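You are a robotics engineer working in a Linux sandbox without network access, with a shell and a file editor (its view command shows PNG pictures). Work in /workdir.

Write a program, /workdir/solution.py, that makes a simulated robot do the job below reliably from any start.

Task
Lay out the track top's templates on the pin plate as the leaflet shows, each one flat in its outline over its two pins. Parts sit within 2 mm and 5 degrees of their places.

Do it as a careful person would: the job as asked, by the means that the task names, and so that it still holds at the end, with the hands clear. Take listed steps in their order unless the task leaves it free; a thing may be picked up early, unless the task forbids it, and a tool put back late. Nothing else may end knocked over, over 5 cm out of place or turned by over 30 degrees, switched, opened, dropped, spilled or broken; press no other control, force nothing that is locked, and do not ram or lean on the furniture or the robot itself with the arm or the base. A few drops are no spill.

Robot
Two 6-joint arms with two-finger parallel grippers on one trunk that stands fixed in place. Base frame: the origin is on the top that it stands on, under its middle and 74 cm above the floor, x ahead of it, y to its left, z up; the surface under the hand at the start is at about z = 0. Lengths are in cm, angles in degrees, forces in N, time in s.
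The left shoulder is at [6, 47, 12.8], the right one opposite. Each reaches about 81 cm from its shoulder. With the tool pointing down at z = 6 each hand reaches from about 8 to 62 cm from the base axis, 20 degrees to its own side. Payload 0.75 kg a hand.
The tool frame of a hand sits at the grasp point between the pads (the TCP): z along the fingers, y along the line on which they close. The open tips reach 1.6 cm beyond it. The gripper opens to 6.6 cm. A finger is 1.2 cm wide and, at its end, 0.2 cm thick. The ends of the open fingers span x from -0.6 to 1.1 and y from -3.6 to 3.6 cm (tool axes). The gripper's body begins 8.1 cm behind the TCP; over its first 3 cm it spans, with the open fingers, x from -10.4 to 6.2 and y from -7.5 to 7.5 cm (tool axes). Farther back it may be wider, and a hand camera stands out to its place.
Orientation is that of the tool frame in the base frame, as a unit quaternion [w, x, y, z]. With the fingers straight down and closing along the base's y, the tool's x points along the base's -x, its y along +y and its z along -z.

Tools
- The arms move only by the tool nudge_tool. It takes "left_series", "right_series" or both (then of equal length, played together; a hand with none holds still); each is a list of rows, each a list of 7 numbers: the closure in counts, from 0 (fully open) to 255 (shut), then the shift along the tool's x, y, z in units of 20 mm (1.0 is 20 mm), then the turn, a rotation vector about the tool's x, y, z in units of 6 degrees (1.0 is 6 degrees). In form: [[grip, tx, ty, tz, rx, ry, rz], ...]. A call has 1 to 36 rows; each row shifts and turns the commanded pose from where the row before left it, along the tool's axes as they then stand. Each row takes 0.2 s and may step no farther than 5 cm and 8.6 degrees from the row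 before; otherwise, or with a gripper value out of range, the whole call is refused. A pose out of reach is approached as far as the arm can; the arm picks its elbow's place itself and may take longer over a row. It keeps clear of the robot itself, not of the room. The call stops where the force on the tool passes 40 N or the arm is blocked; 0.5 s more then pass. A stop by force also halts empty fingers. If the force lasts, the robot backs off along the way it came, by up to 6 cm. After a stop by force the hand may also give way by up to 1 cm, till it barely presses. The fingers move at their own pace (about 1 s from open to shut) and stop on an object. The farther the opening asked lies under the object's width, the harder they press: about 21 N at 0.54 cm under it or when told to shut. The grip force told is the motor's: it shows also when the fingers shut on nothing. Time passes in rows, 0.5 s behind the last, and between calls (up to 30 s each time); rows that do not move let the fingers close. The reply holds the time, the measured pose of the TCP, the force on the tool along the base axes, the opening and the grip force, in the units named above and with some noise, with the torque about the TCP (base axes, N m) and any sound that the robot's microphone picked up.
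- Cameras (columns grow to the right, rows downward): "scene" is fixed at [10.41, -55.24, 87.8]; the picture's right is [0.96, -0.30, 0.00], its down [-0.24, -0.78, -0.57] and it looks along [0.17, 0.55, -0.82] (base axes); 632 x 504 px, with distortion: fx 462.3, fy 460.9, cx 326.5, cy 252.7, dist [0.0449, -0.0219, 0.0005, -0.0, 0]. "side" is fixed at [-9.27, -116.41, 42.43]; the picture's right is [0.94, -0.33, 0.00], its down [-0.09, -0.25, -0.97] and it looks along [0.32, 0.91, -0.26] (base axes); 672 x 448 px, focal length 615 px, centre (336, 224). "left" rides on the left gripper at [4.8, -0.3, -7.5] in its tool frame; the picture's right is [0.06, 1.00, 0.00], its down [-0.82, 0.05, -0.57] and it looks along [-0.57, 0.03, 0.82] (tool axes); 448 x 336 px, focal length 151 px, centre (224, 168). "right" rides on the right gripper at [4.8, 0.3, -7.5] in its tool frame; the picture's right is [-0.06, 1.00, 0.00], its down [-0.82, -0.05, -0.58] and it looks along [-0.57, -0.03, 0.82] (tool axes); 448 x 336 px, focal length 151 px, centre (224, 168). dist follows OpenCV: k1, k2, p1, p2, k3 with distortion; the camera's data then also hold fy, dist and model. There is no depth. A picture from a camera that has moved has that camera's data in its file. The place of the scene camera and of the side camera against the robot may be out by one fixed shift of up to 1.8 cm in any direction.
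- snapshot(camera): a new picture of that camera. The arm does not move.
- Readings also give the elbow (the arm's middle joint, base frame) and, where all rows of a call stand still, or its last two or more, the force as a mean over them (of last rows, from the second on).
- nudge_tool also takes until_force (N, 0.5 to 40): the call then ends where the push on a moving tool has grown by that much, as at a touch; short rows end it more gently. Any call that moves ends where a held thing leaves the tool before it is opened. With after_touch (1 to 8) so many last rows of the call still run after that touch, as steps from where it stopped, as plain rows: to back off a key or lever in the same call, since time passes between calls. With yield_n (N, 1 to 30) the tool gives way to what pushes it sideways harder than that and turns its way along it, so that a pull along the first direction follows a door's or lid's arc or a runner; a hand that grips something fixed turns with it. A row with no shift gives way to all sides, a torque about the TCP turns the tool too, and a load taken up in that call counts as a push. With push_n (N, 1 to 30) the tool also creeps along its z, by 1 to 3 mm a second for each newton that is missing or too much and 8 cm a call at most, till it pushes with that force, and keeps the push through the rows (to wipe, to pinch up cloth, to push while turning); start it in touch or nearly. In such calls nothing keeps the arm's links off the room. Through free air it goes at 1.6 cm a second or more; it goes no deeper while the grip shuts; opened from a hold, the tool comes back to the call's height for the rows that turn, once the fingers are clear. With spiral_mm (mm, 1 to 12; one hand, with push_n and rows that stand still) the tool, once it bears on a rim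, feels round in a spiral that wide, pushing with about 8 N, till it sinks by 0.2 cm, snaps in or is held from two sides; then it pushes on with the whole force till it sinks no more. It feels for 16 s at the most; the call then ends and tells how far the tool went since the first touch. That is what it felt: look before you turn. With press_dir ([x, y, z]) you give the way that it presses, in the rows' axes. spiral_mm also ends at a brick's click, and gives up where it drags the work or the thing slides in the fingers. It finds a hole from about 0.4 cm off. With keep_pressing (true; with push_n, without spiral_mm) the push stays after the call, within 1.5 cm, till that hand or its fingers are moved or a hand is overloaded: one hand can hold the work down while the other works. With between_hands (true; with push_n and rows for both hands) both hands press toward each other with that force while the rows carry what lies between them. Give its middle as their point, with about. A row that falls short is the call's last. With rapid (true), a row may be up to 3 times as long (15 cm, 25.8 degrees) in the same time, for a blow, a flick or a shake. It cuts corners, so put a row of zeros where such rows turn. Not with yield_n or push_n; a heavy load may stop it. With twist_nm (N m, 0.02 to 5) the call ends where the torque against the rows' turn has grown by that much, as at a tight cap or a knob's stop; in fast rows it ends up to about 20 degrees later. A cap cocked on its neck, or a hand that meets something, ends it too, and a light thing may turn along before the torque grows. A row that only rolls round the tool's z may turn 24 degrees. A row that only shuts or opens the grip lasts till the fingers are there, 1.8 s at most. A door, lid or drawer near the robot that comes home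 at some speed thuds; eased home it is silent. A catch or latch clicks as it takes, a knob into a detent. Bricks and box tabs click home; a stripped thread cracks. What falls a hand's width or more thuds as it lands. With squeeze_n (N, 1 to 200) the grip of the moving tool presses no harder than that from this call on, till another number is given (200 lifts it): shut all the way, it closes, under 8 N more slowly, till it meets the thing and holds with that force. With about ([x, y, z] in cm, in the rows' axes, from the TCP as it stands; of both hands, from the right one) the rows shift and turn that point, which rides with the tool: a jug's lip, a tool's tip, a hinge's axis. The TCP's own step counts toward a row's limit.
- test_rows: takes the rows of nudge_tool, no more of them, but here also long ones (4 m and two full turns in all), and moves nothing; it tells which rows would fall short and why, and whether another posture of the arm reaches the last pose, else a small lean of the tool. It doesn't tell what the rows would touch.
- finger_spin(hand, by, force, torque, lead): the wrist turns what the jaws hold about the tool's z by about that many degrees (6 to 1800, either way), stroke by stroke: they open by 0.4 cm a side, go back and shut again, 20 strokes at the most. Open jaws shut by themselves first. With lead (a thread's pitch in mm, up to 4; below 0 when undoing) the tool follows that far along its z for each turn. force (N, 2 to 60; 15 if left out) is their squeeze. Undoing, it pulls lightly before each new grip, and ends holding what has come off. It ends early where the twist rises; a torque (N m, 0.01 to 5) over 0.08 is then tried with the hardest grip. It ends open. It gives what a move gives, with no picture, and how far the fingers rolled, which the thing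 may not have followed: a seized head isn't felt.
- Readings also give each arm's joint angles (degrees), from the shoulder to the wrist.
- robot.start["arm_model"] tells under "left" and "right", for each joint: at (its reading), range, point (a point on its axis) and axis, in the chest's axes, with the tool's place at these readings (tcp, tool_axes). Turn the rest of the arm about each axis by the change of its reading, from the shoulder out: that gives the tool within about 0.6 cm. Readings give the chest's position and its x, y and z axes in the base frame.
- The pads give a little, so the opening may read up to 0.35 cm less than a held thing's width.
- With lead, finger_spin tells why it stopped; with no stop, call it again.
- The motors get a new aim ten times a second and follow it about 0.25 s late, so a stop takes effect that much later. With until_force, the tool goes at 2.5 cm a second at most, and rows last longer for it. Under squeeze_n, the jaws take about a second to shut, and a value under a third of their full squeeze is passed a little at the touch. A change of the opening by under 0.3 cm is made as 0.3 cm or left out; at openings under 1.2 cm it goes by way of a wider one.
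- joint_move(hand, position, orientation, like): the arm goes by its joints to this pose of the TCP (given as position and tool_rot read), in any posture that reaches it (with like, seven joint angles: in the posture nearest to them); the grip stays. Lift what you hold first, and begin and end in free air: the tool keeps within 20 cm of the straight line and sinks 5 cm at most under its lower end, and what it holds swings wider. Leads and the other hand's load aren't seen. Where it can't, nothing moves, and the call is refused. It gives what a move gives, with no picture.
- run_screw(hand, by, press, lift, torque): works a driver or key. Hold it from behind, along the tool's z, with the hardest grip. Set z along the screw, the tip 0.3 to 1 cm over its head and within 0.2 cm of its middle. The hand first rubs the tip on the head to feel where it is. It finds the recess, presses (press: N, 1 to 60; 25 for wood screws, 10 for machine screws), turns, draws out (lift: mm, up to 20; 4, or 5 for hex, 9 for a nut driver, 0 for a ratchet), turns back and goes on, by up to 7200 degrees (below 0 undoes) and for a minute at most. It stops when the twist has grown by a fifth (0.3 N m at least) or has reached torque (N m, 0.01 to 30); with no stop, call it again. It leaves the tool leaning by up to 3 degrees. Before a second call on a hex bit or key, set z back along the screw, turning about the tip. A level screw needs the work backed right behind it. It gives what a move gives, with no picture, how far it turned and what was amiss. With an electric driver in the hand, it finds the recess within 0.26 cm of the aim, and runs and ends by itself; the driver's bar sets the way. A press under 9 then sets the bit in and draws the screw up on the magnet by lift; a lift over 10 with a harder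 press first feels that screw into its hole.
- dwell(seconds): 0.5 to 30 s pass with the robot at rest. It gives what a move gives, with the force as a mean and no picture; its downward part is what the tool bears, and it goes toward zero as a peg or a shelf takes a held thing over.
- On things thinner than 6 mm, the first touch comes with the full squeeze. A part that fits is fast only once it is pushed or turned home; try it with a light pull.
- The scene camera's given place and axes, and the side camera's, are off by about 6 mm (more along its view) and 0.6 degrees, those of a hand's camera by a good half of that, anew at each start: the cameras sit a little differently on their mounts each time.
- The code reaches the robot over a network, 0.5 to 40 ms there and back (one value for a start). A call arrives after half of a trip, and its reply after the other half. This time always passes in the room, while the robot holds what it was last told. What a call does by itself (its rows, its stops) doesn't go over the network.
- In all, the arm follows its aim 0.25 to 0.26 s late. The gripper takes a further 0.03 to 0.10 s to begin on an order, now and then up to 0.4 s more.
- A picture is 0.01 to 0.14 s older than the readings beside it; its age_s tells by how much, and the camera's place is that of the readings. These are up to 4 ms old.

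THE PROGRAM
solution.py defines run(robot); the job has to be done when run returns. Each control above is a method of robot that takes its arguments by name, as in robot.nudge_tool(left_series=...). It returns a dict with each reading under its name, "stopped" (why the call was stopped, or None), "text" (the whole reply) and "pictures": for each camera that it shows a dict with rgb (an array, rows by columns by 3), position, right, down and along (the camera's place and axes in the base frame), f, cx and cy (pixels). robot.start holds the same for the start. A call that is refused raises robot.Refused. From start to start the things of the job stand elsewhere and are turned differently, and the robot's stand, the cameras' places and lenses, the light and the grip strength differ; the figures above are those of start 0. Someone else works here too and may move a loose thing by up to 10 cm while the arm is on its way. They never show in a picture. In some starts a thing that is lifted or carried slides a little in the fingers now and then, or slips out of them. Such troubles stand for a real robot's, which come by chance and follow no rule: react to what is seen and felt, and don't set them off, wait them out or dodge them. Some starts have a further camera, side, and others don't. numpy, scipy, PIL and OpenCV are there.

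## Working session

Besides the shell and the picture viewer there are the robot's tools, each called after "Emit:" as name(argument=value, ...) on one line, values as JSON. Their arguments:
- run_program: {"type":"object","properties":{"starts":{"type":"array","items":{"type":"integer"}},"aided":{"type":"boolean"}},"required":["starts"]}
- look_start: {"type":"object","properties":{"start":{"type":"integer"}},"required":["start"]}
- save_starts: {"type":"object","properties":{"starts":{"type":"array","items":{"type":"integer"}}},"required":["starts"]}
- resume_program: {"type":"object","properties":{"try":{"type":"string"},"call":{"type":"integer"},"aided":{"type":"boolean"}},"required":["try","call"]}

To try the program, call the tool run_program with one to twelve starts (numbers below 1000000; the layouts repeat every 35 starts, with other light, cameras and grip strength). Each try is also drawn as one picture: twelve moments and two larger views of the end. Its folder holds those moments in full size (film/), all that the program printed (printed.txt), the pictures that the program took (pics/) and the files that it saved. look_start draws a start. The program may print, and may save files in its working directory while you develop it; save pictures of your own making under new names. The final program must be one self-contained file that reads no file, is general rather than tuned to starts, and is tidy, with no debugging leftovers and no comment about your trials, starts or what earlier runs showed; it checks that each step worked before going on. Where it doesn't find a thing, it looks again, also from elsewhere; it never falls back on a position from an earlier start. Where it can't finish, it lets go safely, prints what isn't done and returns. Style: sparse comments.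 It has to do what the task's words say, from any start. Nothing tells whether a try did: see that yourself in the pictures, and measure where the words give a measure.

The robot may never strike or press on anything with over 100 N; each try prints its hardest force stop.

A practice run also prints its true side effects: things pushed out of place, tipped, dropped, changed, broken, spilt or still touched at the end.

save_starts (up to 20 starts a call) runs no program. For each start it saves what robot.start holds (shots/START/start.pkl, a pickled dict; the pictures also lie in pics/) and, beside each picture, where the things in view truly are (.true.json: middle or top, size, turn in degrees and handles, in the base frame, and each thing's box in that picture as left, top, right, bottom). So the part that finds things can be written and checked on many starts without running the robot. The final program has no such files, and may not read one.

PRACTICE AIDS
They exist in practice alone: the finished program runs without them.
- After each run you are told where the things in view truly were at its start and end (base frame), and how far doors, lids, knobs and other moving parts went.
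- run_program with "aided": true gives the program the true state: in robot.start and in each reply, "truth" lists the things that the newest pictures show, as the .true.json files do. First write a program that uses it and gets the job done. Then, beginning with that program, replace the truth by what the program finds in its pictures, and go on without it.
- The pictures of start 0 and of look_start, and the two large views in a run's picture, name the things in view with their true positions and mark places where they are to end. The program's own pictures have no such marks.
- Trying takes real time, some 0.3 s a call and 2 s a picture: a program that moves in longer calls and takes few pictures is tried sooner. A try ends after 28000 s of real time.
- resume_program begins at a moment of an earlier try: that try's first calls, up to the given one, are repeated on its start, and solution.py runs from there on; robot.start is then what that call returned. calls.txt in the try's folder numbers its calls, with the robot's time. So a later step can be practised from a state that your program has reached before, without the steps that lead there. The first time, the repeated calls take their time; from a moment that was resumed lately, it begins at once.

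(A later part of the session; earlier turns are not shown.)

View /workdir/v/m0.png

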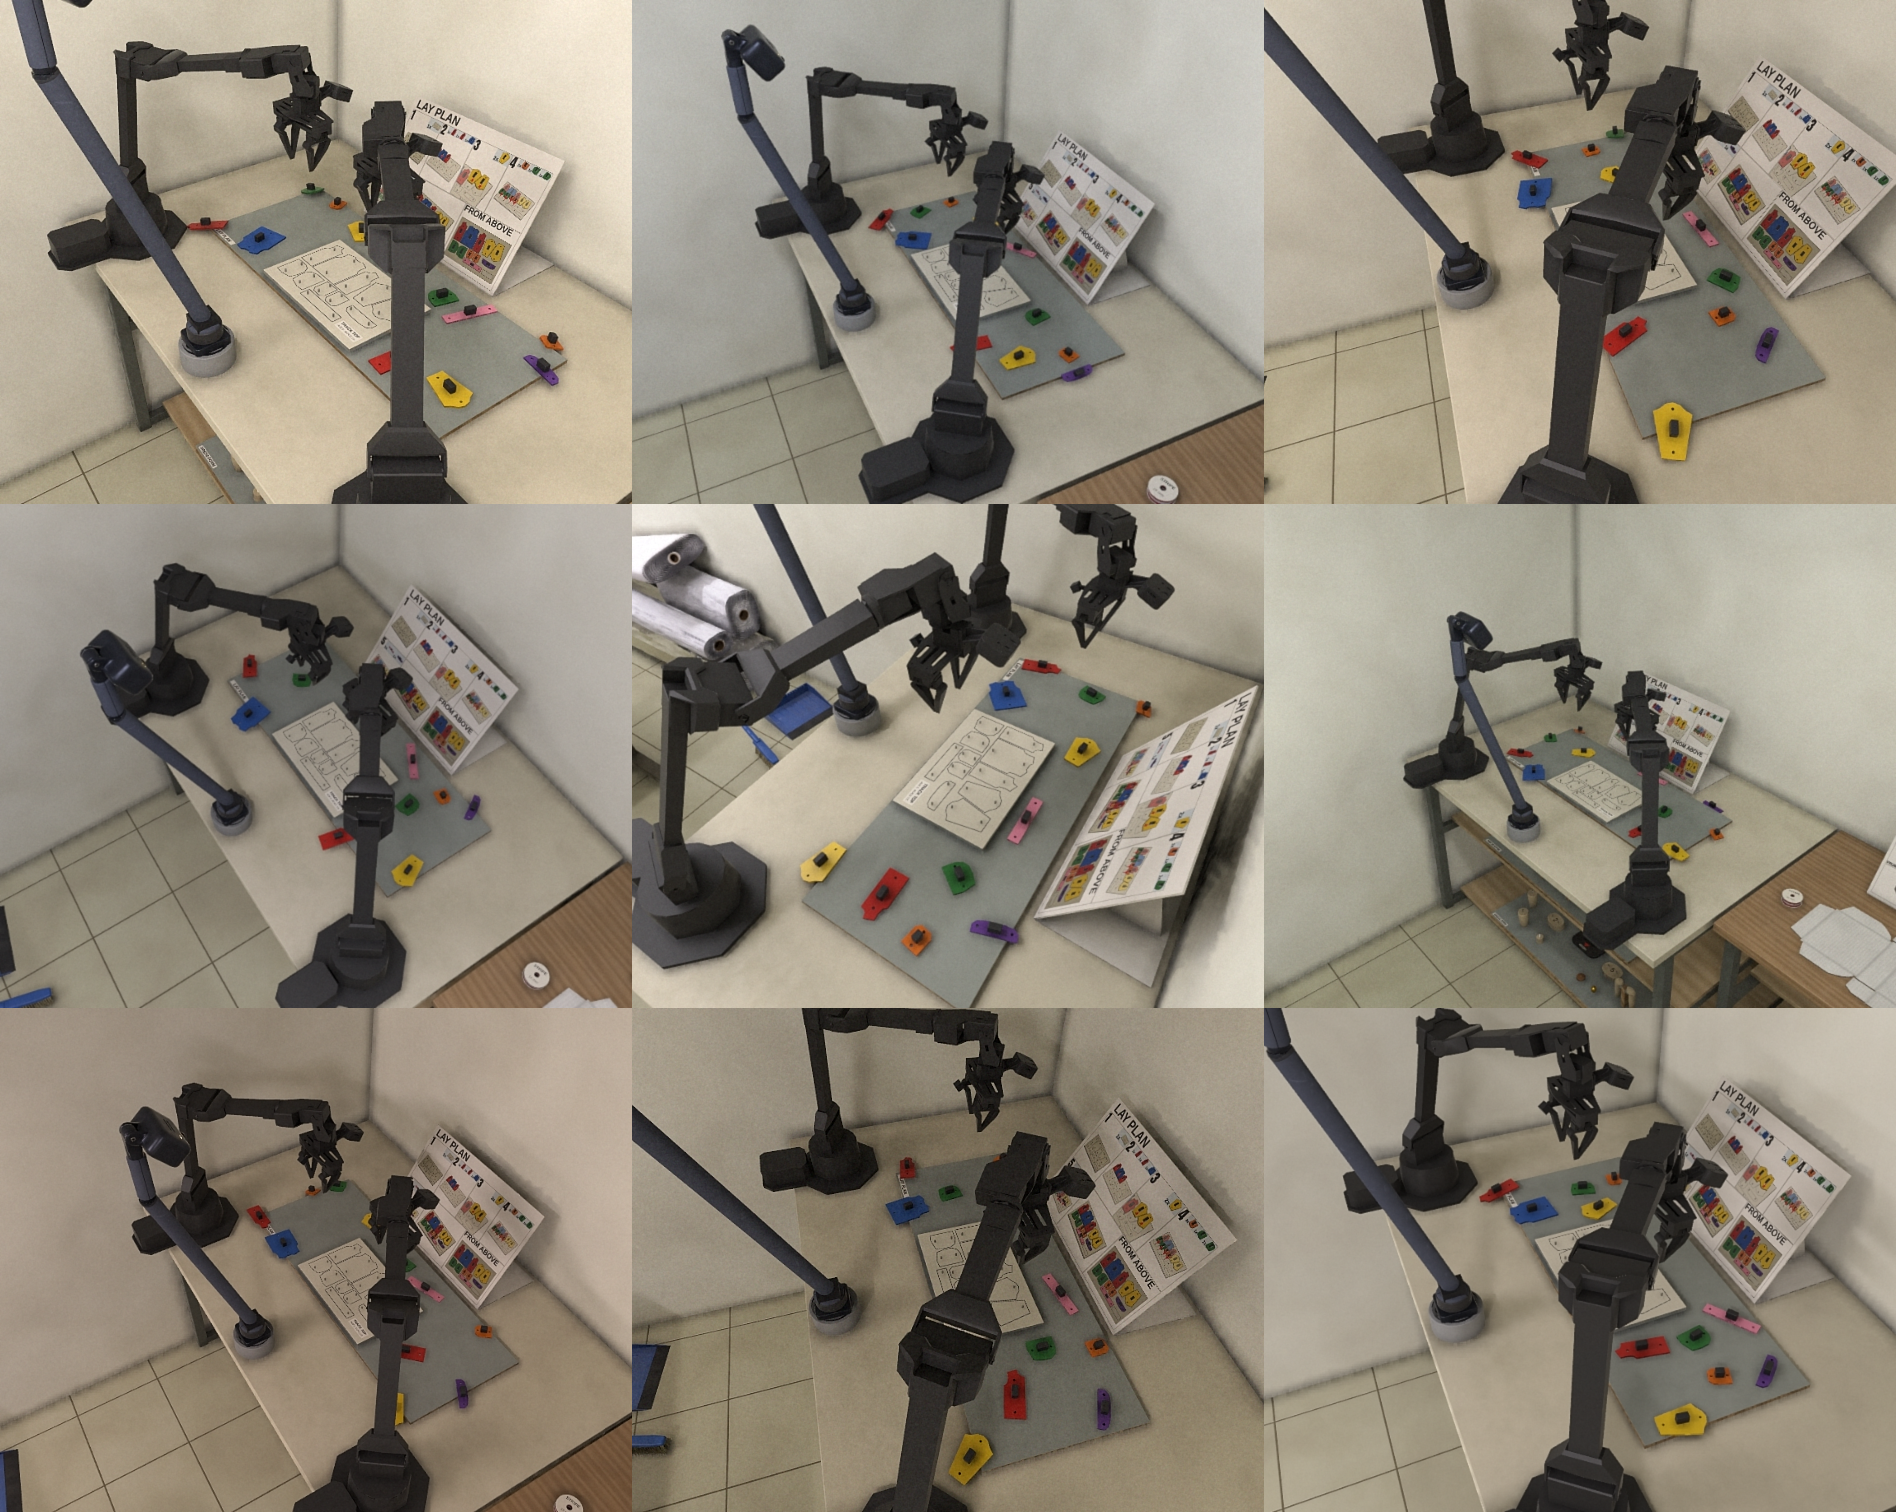

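```bash
cd /workdir; python3 -c "
import json,glob,pickle,numpy as np
from collections import defaultdict
D=defaultdict(list)
for i in range(35):
    T={}
    for f in glob.glob(f'shots/{i}/pics/*.true.json'):
        for t in json.load(open(f))['things']: T[(t['name'],tuple(t['centre']))]=t
    for k,t in sorted(T.items()):
        if 'template' in t['name']: D[t['name']+('L' if t['centre'][1]>0 else 'R')].append((i,*t['centre'],t['yaw'],t['tilt']))
    d=pickle.load(open(f'shots/{i}/start.pkl','rb'))
    print(i,d['left_position'],d['right_position'],d['chest position'],d['arm_model']['left']['point'][1],[(c,p['rgb'].shape[:2],p['f'],p.get('model')) for c,p in d['pictures'].items()])
for k,v in D.items():
    v=np.array(v)
    print(k,len(v),'x',v[:,1].min(),v[:,1].max(),'y',v[:,2].min(),v[:,2].max(),'z',v[:,3].min(),v[:,3].max(),'yaw',sorted(v[:,4].astype(int).tolist()),'tilt',[(int(a[0]),int(a[5])) for a in v if a[5]>0])
"
```

```text
0 [29.73, 19.34, 26.97] [34.7, -7.03, 22.03] [0.01, 0.0, 12.78] [6.0, 47.0, 0.0] [('scene', (504, 632), 462.3, 'radial'), ('right', (336, 448), 151.4, None), ('left', (336, 448), 151.4, None), ('side', (448, 672), 615.4, None)]
1 [31.66, 15.88, 25.22] [34.52, -7.94, 22.07] [-0.01, 0.0, 12.8] [6.0, 47.0, 0.0] [('scene', (504, 632), 687.4, 'radial'), ('right', (336, 448), 151.4, None), ('left', (336, 448), 151.4, None), ('side', (448, 672), 615.4, None)]
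2 [34.83, 23.26, 22.28] [34.53, -7.74, 22.1] [0.0, 0.0, 12.78] [6.0, 47.0, 0.0] [('scene', (504, 632), 687.4, 'radial'), ('right', (336, 448), 151.4, None), ('left', (336, 448), 151.4, None), ('side', (448, 672), 615.4, None)]
3 [30.45, 18.07, 26.34] [33.55, -11.42, 22.19] [0.01, -0.0, 12.81] [6.0, 47.0, 0.0] [('scene', (504, 632), 521.7, 'radial'), ('right', (336, 448), 151.4, None), ('left', (336, 448), 151.4, None), ('side', (448, 672), 615.4, None)]
4 [32.4, 14.33, 22.2] [34.62, -7.55, 22.1] [-0.01, 0.01, 12.8] [6.0, 47.0, 0.0] [('scene', (504, 632), 687.4, 'radial'), ('right', (336, 448), 151.4, None), ('left', (336, 448), 151.4, None), ('side', (448, 672), 615.4, None)]
5 [40.11, 27.89, 22.27] [28.27, -6.53, 25.79] [0.01, -0.0, 12.8] [6.0, 47.0, 0.0] [('scene', (504, 632), 488.0, 'radial'), ('right', (336, 448), 151.4, None), ('left', (336, 448), 151.4, None), ('side', (448, 672), 581.2, None)]
6 [32.2, 14.84, 27.97] [32.42, -14.27, 27.11] [-0.01, -0.01, 12.81] [6.0, 47.0, 0.0] [('scene', (504, 632), 687.4, 'radial'), ('right', (336, 448), 151.4, None), ('left', (336, 448), 151.4, None), ('side', (448, 672), 615.4, None)]
7 [30.26, 18.45, 26.5] [34.76, -6.86, 22.05] [0.0, -0.01, 12.79] [6.0, 47.0, 0.0] [('scene', (504, 632), 687.4, 'radial'), ('right', (336, 448), 151.4, None), ('left', (336, 448), 151.4, None), ('side', (448, 672), 613.9, None)]
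8 [39.31, 28.57, 22.23] [34.11, -9.61, 24.46] [0.01, -0.01, 12.79] [6.0, 47.0, 0.0] [('scene', (504, 632), 476.3, 'radial'), ('right', (336, 448), 151.4, None), ('left', (336, 448), 151.4, None), ('side', (448, 672), 571.8, None)]
9 [27.4, 9.61, 27.96] [31.66, -15.9, 22.2] [-0.01, -0.0, 12.8] [6.0, 47.0, 0.0] [('scene', (504, 632), 687.4, 'radial'), ('right', (336, 448), 151.4, None), ('left', (336, 448), 151.4, None), ('side', (448, 672), 535.0, None)]
10 [30.69, 17.78, 27.33] [34.8, -6.85, 24.68] [0.0, -0.0, 12.8] [6.0, 47.0, 0.0] [('scene', (504, 632), 514.6, 'radial'), ('right', (336, 448), 151.4, None), ('left', (336, 448), 151.4, None), ('side', (448, 672), 517.4, None)]
11 [28.67, 20.82, 28.89] [35.29, -3.37, 22.2] [0.0, -0.0, 12.81] [6.0, 47.0, 0.0] [('scene', (504, 632), 687.4, 'radial'), ('right', (336, 448), 151.4, None), ('left', (336, 448), 151.4, None), ('side', (448, 672), 615.4, None)]
12 [35.42, 22.31, 22.3] [34.79, -6.62, 22.02] [-0.0, 0.0, 12.81] [6.0, 47.0, 0.0] [('scene', (504, 632), 687.4, 'radial'), ('right', (336, 448), 151.4, None), ('left', (336, 448), 151.4, None), ('side', (448, 672), 615.4, None)]
13 [36.8, 19.94, 22.19] [34.29, -8.93, 22.05] [0.02, 0.0, 12.8] [6.0, 47.0, 0.0] [('scene', (504, 632), 687.4, 'radial'), ('right', (336, 448), 151.4, None), ('left', (336, 448), 151.4, None), ('side', (448, 672), 615.4, None)]
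14 [29.82, 19.22, 28.43] [27.99, -7.61, 26.88] [-0.02, -0.02, 12.81] [6.0, 47.0, 0.0] [('scene', (504, 632), 571.9, 'radial'), ('right', (336, 448), 151.4, None), ('left', (336, 448), 151.4, None), ('side', (448, 672), 591.9, None)]
15 [31.0, 17.26, 24.5] [34.92, -5.63, 22.05] [-0.01, -0.01, 12.8] [6.0, 47.0, 0.0] [('scene', (504, 632), 687.4, 'radial'), ('right', (336, 448), 151.4, None), ('left', (336, 448), 151.4, None), ('side', (448, 672), 569.2, None)]
16 [28.84, 20.66, 32.0] [34.5, -7.95, 22.13] [-0.0, -0.01, 12.81] [6.0, 47.0, 0.0] [('scene', (504, 632), 687.4, 'radial'), ('right', (336, 448), 151.4, None), ('left', (336, 448), 151.4, None), ('side', (448, 672), 615.4, None)]
17 [33.89, 24.58, 27.57] [34.98, -5.57, 22.06] [-0.0, 0.01, 12.8] [6.0, 47.0, 0.0] [('scene', (504, 632), 560.3, 'radial'), ('right', (336, 448), 151.4, None), ('left', (336, 448), 151.4, None), ('side', (448, 672), 615.4, None)]
18 [31.21, 16.81, 24.94] [34.25, -9.12, 22.11] [0.0, -0.0, 12.8] [6.0, 47.0, 0.0] [('scene', (504, 632), 510.1, 'radial'), ('right', (336, 448), 151.4, None), ('left', (336, 448), 151.4, None), ('side', (448, 672), 615.4, None)]
19 [30.15, 18.69, 27.48] [32.08, -15.04, 24.94] [-0.02, -0.0, 12.79] [6.0, 47.0, 0.0] [('scene', (504, 632), 687.4, 'radial'), ('right', (336, 448), 151.4, None), ('left', (336, 448), 151.4, None), ('side', (448, 672), 615.4, None)]
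20 [37.2, 19.11, 22.16] [33.43, -11.5, 22.1] [-0.01, -0.01, 12.8] [6.0, 47.0, 0.0] [('scene', (504, 632), 687.4, 'radial'), ('right', (336, 448), 151.4, None), ('left', (336, 448), 151.4, None), ('side', (448, 672), 615.4, None)]
21 [36.74, 20.02, 22.18] [34.34, -8.64, 22.08] [-0.02, -0.01, 12.8] [6.0, 47.0, 0.0] [('scene', (504, 632), 687.4, 'radial'), ('right', (336, 448), 151.4, None), ('left', (336, 448), 151.4, None), ('side', (448, 672), 557.7, None)]
22 [31.53, 16.19, 26.9] [33.76, -10.59, 22.14] [0.0, -0.01, 12.82] [6.0, 47.0, 0.0] [('scene', (504, 632), 626.3, 'radial'), ('right', (336, 448), 151.4, None), ('left', (336, 448), 151.4, None), ('side', (448, 672), 615.4, None)]
23 [34.55, 23.64, 25.3] [28.58, -5.16, 26.34] [0.01, -0.01, 12.8] [6.0, 47.0, 0.0] [('scene', (504, 632), 687.4, 'radial'), ('right', (336, 448), 151.4, None), ('left', (336, 448), 151.4, None), ('side', (448, 672), 615.4, None)]
24 [32.95, 25.75, 27.86] [33.83, -10.46, 22.1] [-0.01, -0.02, 12.79] [6.0, 47.0, 0.0] [('scene', (504, 632), 687.4, 'radial'), ('right', (336, 448), 151.4, None), ('left', (336, 448), 151.4, None), ('side', (448, 672), 615.4, None)]
25 [34.47, 23.75, 22.3] [34.61, -7.45, 22.02] [0.02, 0.01, 12.79] [6.0, 47.0, 0.0] [('scene', (504, 632), 536.7, 'radial'), ('right', (336, 448), 151.4, None), ('left', (336, 448), 151.4, None), ('side', (448, 672), 615.4, None)]
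26 [27.54, 22.35, 30.29] [34.72, -7.05, 22.05] [-0.0, 0.01, 12.78] [6.0, 47.0, 0.0] [('scene', (504, 632), 687.4, 'radial'), ('right', (336, 448), 151.4, None), ('left', (336, 448), 151.4, None), ('side', (448, 672), 566.5, None)]
27 [34.01, 24.41, 22.31] [34.92, -6.13, 22.08] [-0.0, -0.0, 12.79] [6.0, 47.0, 0.0] [('scene', (504, 632), 687.4, 'radial'), ('right', (336, 448), 151.4, None), ('left', (336, 448), 151.4, None), ('side', (448, 672), 615.4, None)]
28 [37.05, 19.57, 22.21] [27.77, -8.36, 27.77] [-0.0, -0.01, 12.79] [6.0, 47.0, 0.0] [('scene', (504, 632), 687.4, 'radial'), ('right', (336, 448), 151.4, None), ('left', (336, 448), 151.4, None), ('side', (448, 672), 615.4, None)]
29 [32.28, 14.69, 22.18] [34.5, -7.93, 22.05] [0.01, 0.01, 12.81] [6.0, 47.0, 0.0] [('scene', (504, 632), 687.4, 'radial'), ('right', (336, 448), 151.4, None), ('left', (336, 448), 151.4, None), ('side', (448, 672), 615.4, None)]
30 [31.66, 15.88, 27.75] [34.67, -7.41, 22.04] [-0.0, 0.02, 12.8] [6.0, 47.0, 0.0] [('scene', (504, 632), 687.4, 'radial'), ('right', (336, 448), 151.4, None), ('left', (336, 448), 151.4, None), ('side', (448, 672), 615.4, None)]
31 [35.18, 22.7, 22.28] [34.68, -7.32, 22.09] [-0.02, 0.0, 12.82] [6.0, 47.0, 0.0] [('scene', (504, 632), 687.4, 'radial'), ('right', (336, 448), 151.4, None), ('left', (336, 448), 151.4, None), ('side', (448, 672), 563.3, None)]
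32 [43.24, 31.46, 22.19] [34.72, -6.95, 22.04] [-0.01, 0.0, 12.8] [6.0, 47.0, 0.0] [('scene', (504, 632), 687.4, 'radial'), ('right', (336, 448), 151.4, None), ('left', (336, 448), 151.4, None), ('side', (448, 672), 615.4, None)]
33 [36.72, 20.15, 22.27] [33.67, -11.13, 25.67] [-0.0, -0.0, 12.81] [6.0, 47.0, 0.0] [('scene', (504, 632), 490.4, 'radial'), ('right', (336, 448), 151.4, None), ('left', (336, 448), 151.4, None), ('side', (448, 672), 615.4, None)]
34 [31.7, 15.88, 22.2] [33.74, -10.74, 22.14] [-0.01, -0.01, 12.81] [6.0, 47.0, 0.0] [('scene', (504, 632), 687.4, 'radial'), ('right', (336, 448), 151.4, None), ('left', (336, 448), 151.4, None), ('side', (448, 672), 566.8, None)]
back templateL 35 x 11.9 30.7 y 22.3 37.9 z 1.5 1.9 yaw [-180, -162, -158, -150, -135, -102, -84, -84, -80, -66, -54, -38, -19, -14, -8, -3, 42, 43, 57, 64, 65, 66, 69, 81, 94, 99, 100, 102, 107, 134, 148, 152, 159, 162, 175] tilt [(3, 9), (4, 9), (12, 6), (21, 7), (24, 7), (26, 7), (27, 8), (28, 6)]
collar templateR 35 x 32.4 53.5 y -39.8 -22.1 z 1.0 1.9 yaw [-180, -161, -144, -124, -100, -91, -90, -72, -68, -60, -59, -50, -37, -31, -28, -26, -21, -19, -9, -9, 4, 14, 14, 17, 19, 28, 63, 84, 85, 90, 108, 131, 139, 168, 179] tilt [(2, 27), (12, 25), (13, 27), (25, 13), (32, 17)]
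hem band templateR 19 x 43.6 51.1 y -19.9 0.0 z 1.9 1.9 yaw [-177, -175, -169, -154, -146, -3, -1, 1, 1, 11, 14, 15, 17, 28, 30, 74, 137, 148, 178] tilt []
left front templateR 35 x 7.9 31.2 y -39.7 -9.6 z 1.0 1.9 yaw [-178, -177, -109, -105, -101, -97, -95, -95, -95, -95, -95, -95, -95, -95, -95, -95, -95, -86, -68, -67, -38, -18, 1, 7, 45, 69, 71, 80, 80, 86, 90, 93, 106, 120, 178] tilt [(4, 9), (12, 7), (13, 17), (15, 12), (20, 13), (23, 9)]
left hood templateR 34 x 32.5 49.1 y -21.8 -10.6 z 1.9 1.9 yaw [-133, -131, -122, -122, -92, -80, -80, -80, -80, -80, -80, -80, -80, -69, -59, -31, -31, 11, 15, 29, 36, 55, 57, 60, 75, 81, 98, 99, 121, 127, 152, 158, 170, 179] tilt []
pocket templateR 35 x 30.0 53.7 y -39.8 -22.1 z 1.5 1.9 yaw [-178, -172, -167, -141, -130, -128, -127, -110, -101, -97, -93, -57, -42, -14, -11, 1, 18, 31, 34, 63, 83, 84, 86, 88, 92, 96, 99, 115, 117, 123, 129, 149, 162, 164, 171] tilt [(1, 16), (6, 15), (15, 26), (17, 21), (25, 20), (33, 23)]
pocket templateL 35 x 32.7 53.5 y 25.5 40.7 z 1.5 1.9 yaw [-173, -165, -157, -148, -128, -85, -79, -75, -65, -65, -35, -33, -15, -12, -7, 6, 11, 25, 33, 34, 35, 50, 54, 58, 66, 94, 94, 104, 107, 119, 119, 144, 174, 175, 177] tilt [(5, 18), (6, 19), (7, 17), (15, 19), (16, 20), (17, 16), (23, 19), (25, 15), (26, 18), (28, 18), (29, 19), (30, 23), (33, 25)]
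right front templateL 35 x 7.9 31.5 y 19.9 41.2 z 1.0 1.9 yaw [-155, -151, -103, -102, -100, -87, -86, -85, -75, -60, -60, -56, -54, -44, -31, -31, -30, -10, 6, 7, 16, 31, 33, 36, 40, 45, 54, 63, 74, 97, 100, 105, 144, 164, 178] tilt [(0, 10), (1, 11), (2, 11), (4, 9), (8, 8), (9, 9), (10, 11), (15, 12), (22, 11), (23, 10), (25, 12), (28, 9), (30, 9)]
right hood templateL 35 x 31.2 53.4 y 27.5 41.2 z 1.5 1.9 yaw [-179, -172, -162, -105, -102, -84, -63, -61, -41, -31, -28, -17, -16, -14, 3, 4, 27, 31, 35, 47, 53, 63, 64, 75, 78, 80, 90, 113, 126, 130, 134, 136, 148, 158, 163] tilt [(0, 16), (1, 17), (3, 15), (13, 14), (15, 11), (19, 13), (21, 11), (22, 18), (27, 11)]
sleeve templateR 35 x 18.2 30.6 y -39.1 -21.0 z 1.6 1.9 yaw [-156, -156, -146, -144, -133, -122, -122, -106, -99, -96, -95, -94, -94, -90, -84, -52, -25, -22, -19, -17, -12, -11, -2, 4, 16, 43, 54, 57, 63, 108, 134, 145, 158, 174, 175] tilt [(3, 11), (5, 10), (7, 9), (8, 9), (21, 17), (22, 11), (25, 13)]
sleeve templateL 35 x 31.4 48.4 y 4.6 27.0 z 1.9 1.9 yaw [-172, -171, -165, -136, -125, -101, -98, -98, -98, -98, -98, -98, -98, -98, -92, -86, -72, -70, -62, -43, -34, -28, -13, -9, -1, 1, 30, 88, 94, 95, 103, 107, 120, 148, 149] tilt []
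hem band templateL 16 x 40.0 51.4 y 0.5 15.5 z 1.9 1.9 yaw [-179, -177, -163, -157, -148, -145, -33, -31, -14, -1, 3, 3, 8, 17, 134, 171] tilt []
left hood templateL 1 x 46.2 46.2 y 1.7 1.7 z 1.9 1.9 yaw [-170] tilt []
```

```bash
cd /workdir; cat > solution.py <<'E'
import numpy as np, pickle, time
from scipy.spatial.transform import Rotation as Rot
def R(q): return Rot.from_quat([q[1],q[2],q[3],q[0]]).as_matrix()
def run(robot):
    log=[]
    def do(name,**k):
        t=time.time()
        r=getattr(robot,name)(**k)
        print('##',name,{a:(b if 'series' not in a else len(b)) for a,b in k.items()},'wall',round(time.time()-t,2),list(r.get('pictures',{}).keys()))
        print(r['text'])
        log.append((name,k,r))
        return r
    print(dir(robot))
    r=do('nudge_tool',right_series=[[0,0,0,0,0,0,0]])
    r=do('test_rows',right_series=[[0,0,0,2,0,0,0]])
    r=do('nudge_tool',right_series=[[0,1,0,1,0,0,0]]*4)
    r=do('nudge_tool',right_series=[[0,0,0,0,0,0,0]]*3)
    for i in range(5):
        r=do('nudge_tool',right_series=[[0,0.05,0,0,0,0,0]])
    r=do('dwell',seconds=1)
    r=do('snapshot',camera='right')
    r=do('joint_move',hand='right',position=[26,-6,9],orientation=[0,0,1,0])
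    r=do('snapshot',camera='right')
    r=do('nudge_tool',right_series=[[255,0,0,0,0,0,0]])
    r=do('nudge_tool',right_series=[[200,0,0,0,0,0,0]],left_series=[[200,0,0,0,0,0,0]])
    r=do('joint_move',hand='right',position=[28,-8,6],orientation=[0,0,1,0])
    r=do('snapshot',camera='right')
    pickle.dump(log,open('log.pkl','wb'))
E
```

```text
(no output)
```

Emit:
run_program(starts=[0], aided=true)

```text
start 0: the program ran to its end; ended at 13 s after 17 calls; force stops 0; side effects: none; picture: runs/003_start0/film.png
truly, at the start (base frame, cm): back template middle [26.7, 25.2, 1.9], turned 99.0 degrees; left front template middle [26.1, -28.5, 1.9], turned 93.0 degrees; right front template middle [23.2, 40.5, 1.7], turned 31.0 degrees; sleeve template middle [45.8, 21.6, 1.9], turned -72.0 degrees; sleeve template middle [20.7, -37.1, 1.9], turned 158.0 degrees; left hood template middle [39.0, -21.8, 1.9], turned -80.0 degrees; right hood template middle [38.1, 39.7, 1.9], turned 64.0 degrees; pocket template middle [47.1, 35.5, 1.9], turned 33.0 degrees; pocket template middle [42.0, -34.3, 1.9], turned 162.0 degrees; collar template middle [50.4, -30.0, 1.9], turned 85.0 degrees; hem band template middle [47.5, -9.1, 1.9], turned 1.0 degrees; pin plate middle [31.0, 0.5, 1.9], turned -90.0 degrees; lay plan board middle [36.2, 0.5, 0.5], turned -90.0 degrees; lay plan leaflet middle [63.9, 0.7, 13.3], turned -91.0 degrees
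truly, at the end (base frame, cm): back template middle [26.7, 25.2, 1.9], turned 99.0 degrees; left front template middle [26.1, -28.5, 1.9], turned 93.0 degrees; right front template middle [23.2, 40.5, 1.7], turned 31.0 degrees; sleeve template middle [45.8, 21.6, 1.9], turned -72.0 degrees; sleeve template middle [20.7, -37.1, 1.9], turned 158.0 degrees; left hood template middle [39.0, -21.8, 1.9], turned -80.0 degrees; right hood template middle [38.1, 39.7, 1.9], turned 64.0 degrees; pocket template middle [47.1, 35.5, 1.9], turned 33.0 degrees; pocket template middle [42.0, -34.3, 1.9], turned 162.0 degrees; collar template middle [50.4, -30.0, 1.9], turned 85.0 degrees; hem band template middle [47.5, -9.1, 1.9], turned 1.0 degrees; pin plate middle [31.0, 0.5, 1.9], turned -90.0 degrees; lay plan board middle [36.2, 0.5, 0.5], turned -90.0 degrees; lay plan leaflet middle [63.9, 0.7, 13.3], turned -91.0 degrees
ean force: [0.25, -0.18, 0.33]
left_ft_torque: [-0.03, 0.06, 0.01]
left_gripper_width: 6.59
left_finger_force: 0.1
left_joint angles: [49.5, 2.0, 0.0, 79.7, -0.1, 99.0, 49.3]
left_elbow: [10.5, 41.67, 42.62]
right_position: [26.11, -6.11, 8.66]
right_tool_rot: [-0.001, 0.0, 1.0, -0.004]
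right_force: [0.0, -0.2, 0.6]
right_mean force: [0.55, 0.53, 1.73]
right_ft_torque: [-0.06, -0.03, 0.02]
right_gripper_width: 0.0
right_finger_force: 16.8
right_joint angles: [63.9, 23.1, 0.0, 85.2, 0.0, 72.2, 63.8]
right_elbow: [13.59, -31.5, 38.08]
right joints allow a turn about the tool's z of: [110.0, -240.0]
chest position: [0.01, 0.0, 12.78]
chest axes: [[1.0, 0.0, 0.0], [0.0, 1.0, 0.0], [0.0, 0.0, 1.0]]
## nudge_tool {'right_series': 1, 'left_series': 1} wall 0.74 []
t: 12.6
left_position: [29.71, 19.32, 26.94]
left_tool_rot: [-0.004, 0.001, 1.0, 0.005]
left_force: [-0.7, 0.8, -1.5]
left_mean force: [-0.64, 0.57, -0.87]
left_ft_torque: [-0.08, 0.01, 0.01]
left_gripper_width: 1.44
left_finger_force: 0.0
left_joint angles: [49.5, 2.0, 0.0, 79.7, -0.1, 99.0, 49.3]
left_elbow: [10.5, 41.67, 42.62]
right_position: [26.09, -6.12, 8.63]
right_tool_rot: [-0.002, 0.0, 1.0, -0.004]
right_force: [0.3, -0.8, 1.9]
right_mean force: [0.2, 0.09, 1.61]
right_ft_torque: [-0.08, 0.01, 0.02]
right_gripper_width: 1.4
right_finger_force: 0.1
right_joint angles: [63.9, 23.1, 0.0, 85.2, 0.0, 72.2, 63.8]
right_elbow: [13.59, -31.5, 38.08]
left joints allow a turn about the tool's z of: [220.0, -120.0]
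right joints allow a turn about the tool's z of: [110.0, -240.0]
chest position: [0.01, 0.0, 12.78]
chest axes: [[1.0, 0.0, 0.0], [0.0, 1.0, 0.0], [0.0, 0.0, 1.0]]
## joint_move {'hand': 'right', 'position': [28, -8, 6], 'orientation': [0, 0, 1, 0]} wall 0.42 []
t: 13.4
left_position: [29.71, 19.32, 26.95]
left_tool_rot: [-0.004, 0.001, 1.0, 0.005]
left_force: [-1.1, 0.9, -1.3]
left_ft_torque: [-0.06, 0.01, 0.02]
left_gripper_width: 1.44
left_finger_force: 0.1
left_joint angles: [49.5, 2.0, 0.0, 79.7, -0.1, 99.0, 49.3]
left_elbow: [10.5, 41.67, 42.62]
right_position: [27.89, -7.97, 5.91]
right_tool_rot: [-0.001, 0.0, 1.0, -0.003]
right_force: [0.6, 1.7, 2.0]
right_ft_torque: [-0.08, 0.06, -0.01]
right_gripper_width: 1.4
right_finger_force: 0.1
right_joint angles: [60.7, 23.4, 0.0, 90.3, 0.0, 66.6, 60.7]
right_elbow: [14.5, -31.79, 37.99]
chest position: [0.01, 0.0, 12.78]
chest axes: [[1.0, 0.0, 0.0], [0.0, 1.0, 0.0], [0.0, 0.0, 1.0]]
## snapshot {'camera': 'right'} wall 0.27 ['right']
taken
```

```bash
cd /workdir; ls -R runs/003_start0 | head -40; cat runs/003_start0/calls.txt; grep -v "^left\|^chest" runs/003_start0/printed.txt | head -150
```

```text
runs/003_start0:
calls.txt
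film
film.png
log.pkl
pics
printed.txt
solution.py

runs/003_start0/film:
00_0s.png
01_0s.png
02_5s.png
03_5s.png
04_5s.png
05_5s.png
06_11s.png
07_11s.png
08_11s.png
09_11s.png
10_13s.png
11_13s.png

runs/003_start0/pics:
000_left.json
000_left.png
000_right.json
000_right.png
000_scene.json
000_scene.png
000_side.json
000_side.png
012_right.json
012_right.png
014_right.json
014_right.png
019_right.json
019_right.png
1 1.3 s nudge_tool
2 1.3 s test_rows
3 2.6 s nudge_tool
4 3.7 s nudge_tool
5 4.4 s nudge_tool
6 5.2 s nudge_tool
7 5.9 s nudge_tool
8 6.6 s nudge_tool
9 7.3 s nudge_tool
10 8.8 s dwell
11 8.8 s snapshot
12 9.7 s joint_move
13 9.8 s snapshot
14 11.3 s nudge_tool
15 12.6 s nudge_tool
16 13.4 s joint_move
17 13.4 s snapshot
['Refused', '__class__', '__delattr__', '__dict__', '__dir__', '__doc__', '__eq__', '__firstlineno__', '__format__', '__ge__', '__getattr__', '__getattribute__', '__getstate__', '__gt__', '__hash__', '__init__', '__init_subclass__', '__le__', '__lt__', '__module__', '__ne__', '__new__', '__reduce__', '__reduce_ex__', '__repr__', '__setattr__', '__sizeof__', '__static_attributes__', '__str__', '__subclasshook__', '__weakref__', '_answer', '_n', 'start']
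## nudge_tool {'right_series': 1} wall 0.55 []
t: 1.3
right_position: [34.73, -6.98, 22.0]
right_tool_rot: [-0.003, 0.0, 1.0, -0.005]
right_force: [2.5, 4.4, 2.8]
right_mean force: [2.82, 4.22, 2.67]
right_ft_torque: [-0.15, 0.08, -0.02]
right_gripper_width: 6.59
right_finger_force: 0.2
right_joint angles: [54.3, 29.9, 0.0, 48.2, 0.0, 102.5, 54.3]
right_elbow: [17.72, -30.6, 35.81]
right joints allow a turn about the tool's z of: [120.0, -230.0]
## test_rows {'right_series': 1} wall 0.07 []
every row is in reach
## nudge_tool {'right_series': 4} wall 0.52 []
t: 2.6
right_position: [26.82, -7.05, 13.39]
right_tool_rot: [-0.007, 0.0, 1.0, -0.013]
right_force: [3.4, 6.4, 0.9]
right_ft_torque: [-0.08, 0.06, 0.0]
right_gripper_width: 6.59
right_finger_force: 0.0
right_joint angles: [62.5, 20.6, 0.0, 79.8, 0.0, 81.3, 62.4]
right_elbow: [13.4, -32.68, 38.8]
right joints allow a turn about the tool's z of: [110.0, -230.0]
## nudge_tool {'right_series': 3} wall 0.41 []
t: 3.7
right_position: [26.74, -7.15, 13.34]
right_tool_rot: [-0.006, 0.0, 1.0, -0.013]
right_force: [2.9, 5.8, 0.8]
right_mean force: [3.14, 6.54, 0.75]
right_ft_torque: [-0.08, 0.1, 0.0]
right_gripper_width: 6.59
right_finger_force: 0.1
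right_joint angles: [62.5, 20.4, 0.0, 80.3, 0.0, 81.0, 62.4]
right_elbow: [13.39, -32.8, 38.91]
right joints allow a turn about the tool's z of: [110.0, -230.0]
## nudge_tool {'right_series': 1} wall 0.31 []
t: 4.4
right_position: [26.7, -7.11, 13.34]
right_tool_rot: [-0.006, 0.0, 1.0, -0.012]
right_force: [2.8, 5.1, 1.1]
right_ft_torque: [-0.12, 0.12, 0.01]
right_gripper_width: 6.59
right_finger_force: 0.0
right_joint angles: [62.6, 20.3, 0.0, 80.3, 0.0, 80.9, 62.5]
right_elbow: [13.39, -32.8, 38.91]
right joints allow a turn about the tool's z of: [110.0, -230.0]
## nudge_tool {'right_series': 1} wall 0.36 []
t: 5.2
right_position: [26.6, -7.13, 13.28]
right_tool_rot: [-0.006, 0.0, 1.0, -0.013]
right_force: [2.5, 5.1, -0.6]
right_ft_torque: [0.0, 0.03, 0.01]
right_gripper_width: 6.59
right_finger_force: 0.1
right_joint angles: [62.7, 20.3, 0.0, 80.5, 0.0, 80.9, 62.6]
right_elbow: [13.29, -32.77, 38.88]
right joints allow a turn about the tool's z of: [110.0, -230.0]
## nudge_tool {'right_series': 1} wall 0.69 []
t: 5.9
right_position: [26.41, -7.1, 13.3]
right_tool_rot: [-0.006, 0.0, 1.0, -0.013]
right_force: [3.6, 6.9, 0.5]
right_ft_torque: [-0.09, 0.05, 0.03]
right_gripper_width: 6.59
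right_finger_force: 0.1
right_joint angles: [62.9, 20.2, 0.0, 80.6, 0.0, 80.9, 62.9]
right_elbow: [13.29, -32.77, 38.88]
right joints allow a turn about the tool's z of: [110.0, -230.0]
## nudge_tool {'right_series': 1} wall 0.32 []
t: 6.6
right_position: [26.36, -7.1, 13.31]
right_tool_rot: [-0.006, 0.0, 1.0, -0.013]
right_force: [3.5, 4.2, 0.7]
right_ft_torque: [-0.01, 0.01, -0.01]
right_gripper_width: 6.59
right_finger_force: 0.1
right_joint angles: [63.0, 20.2, 0.0, 80.7, 0.0, 80.9, 62.9]
right_elbow: [13.19, -32.81, 38.89]
right joints allow a turn about the tool's z of: [110.0, -230.0]
## nudge_tool {'right_series': 1} wall 0.33 []
t: 7.3
right_position: [26.21, -7.1, 13.34]
right_tool_rot: [-0.006, 0.0, 1.0, -0.013]
right_force: [3.5, 6.4, 1.4]
right_ft_torque: [-0.09, 0.11, -0.02]
right_gripper_width: 6.59
right_finger_force: 0.0
right_joint angles: [63.1, 20.0, 0.0, 80.8, 0.0, 80.8, 63.1]
right_elbow: [13.21, -32.81, 39.0]
right joints allow a turn about the tool's z of: [110.0, -230.0]
## dwell {'seconds': 1} wall 0.62 []
t: 8.8
right_position: [26.19, -7.12, 13.34]
right_tool_rot: [-0.006, 0.0, 1.0, -0.013]
right_force: [2.3, 5.5, 0.9]
right_mean force: [3.45, 6.25, 0.88]
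right_ft_torque: [-0.11, 0.08, 0.01]
right_gripper_width: 6.59
right_finger_force: 0.1
right_joint angles: [63.1, 20.0, 0.0, 80.9, 0.0, 80.8, 63.1]
right_elbow: [13.21, -32.9, 38.99]
## snapshot {'camera': 'right'} wall 0.36 ['right']
taken
## joint_move {'hand': 'right', 'position': [26, -6, 9], 'orientation': [0, 0, 1, 0]} wall 0.48 []
t: 9.7
right_position: [26.11, -6.09, 8.94]
right_tool_rot: [-0.002, 0.0, 1.0, -0.004]
right_force: [0.8, 2.1, 0.7]
right_ft_torque: [-0.13, 0.01, 0.01]
right_gripper_width: 6.59
right_finger_force: 0.0
right_joint angles: [63.8, 23.0, 0.0, 84.8, 0.0, 72.8, 63.8]
right_elbow: [13.58, -31.6, 38.11]
## snapshot {'camera': 'right'} wall 0.28 ['right']
taken
## nudge_tool {'right_series': 1} wall 0.75 []
t: 11.3
right_position: [26.11, -6.11, 8.66]
right_tool_rot: [-0.001, 0.0, 1.0, -0.004]
right_force: [0.0, -0.2, 0.6]
right_mean force: [0.55, 0.53, 1.73]
right_ft_torque: [-0.06, -0.03, 0.02]
right_gripper_width: 0.0
right_finger_force: 16.8
right_joint angles: [63.9, 23.1, 0.0, 85.2, 0.0, 72.2, 63.8]
right_elbow: [13.59, -31.5, 38.08]
right joints allow a turn about the tool's z of: [110.0, -240.0]
## nudge_tool {'right_series': 1, 'left_series': 1} wall 0.74 []
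t: 12.6
right_position: [26.09, -6.12, 8.63]
right_tool_rot: [-0.002, 0.0, 1.0, -0.004]
right_force: [0.3, -0.8, 1.9]
right_mean force: [0.2, 0.09, 1.61]
right_ft_torque: [-0.08, 0.01, 0.02]
right_gripper_width: 1.4
right_finger_force: 0.1
right_joint angles: [63.9, 23.1, 0.0, 85.2, 0.0, 72.2, 63.8]
right_elbow: [13.59, -31.5, 38.08]
right joints allow a turn about the tool's z of: [110.0, -240.0]
## joint_move {'hand': 'right', 'position': [28, -8, 6], 'orientation': [0, 0, 1, 0]} wall 0.42 []
t: 13.4
right_position: [27.89, -7.97, 5.91]
right_tool_rot: [-0.001, 0.0, 1.0, -0.003]
right_force: [0.6, 1.7, 2.0]
right_ft_torque: [-0.08, 0.06, -0.01]
right_gripper_width: 1.4
right_finger_force: 0.1
```

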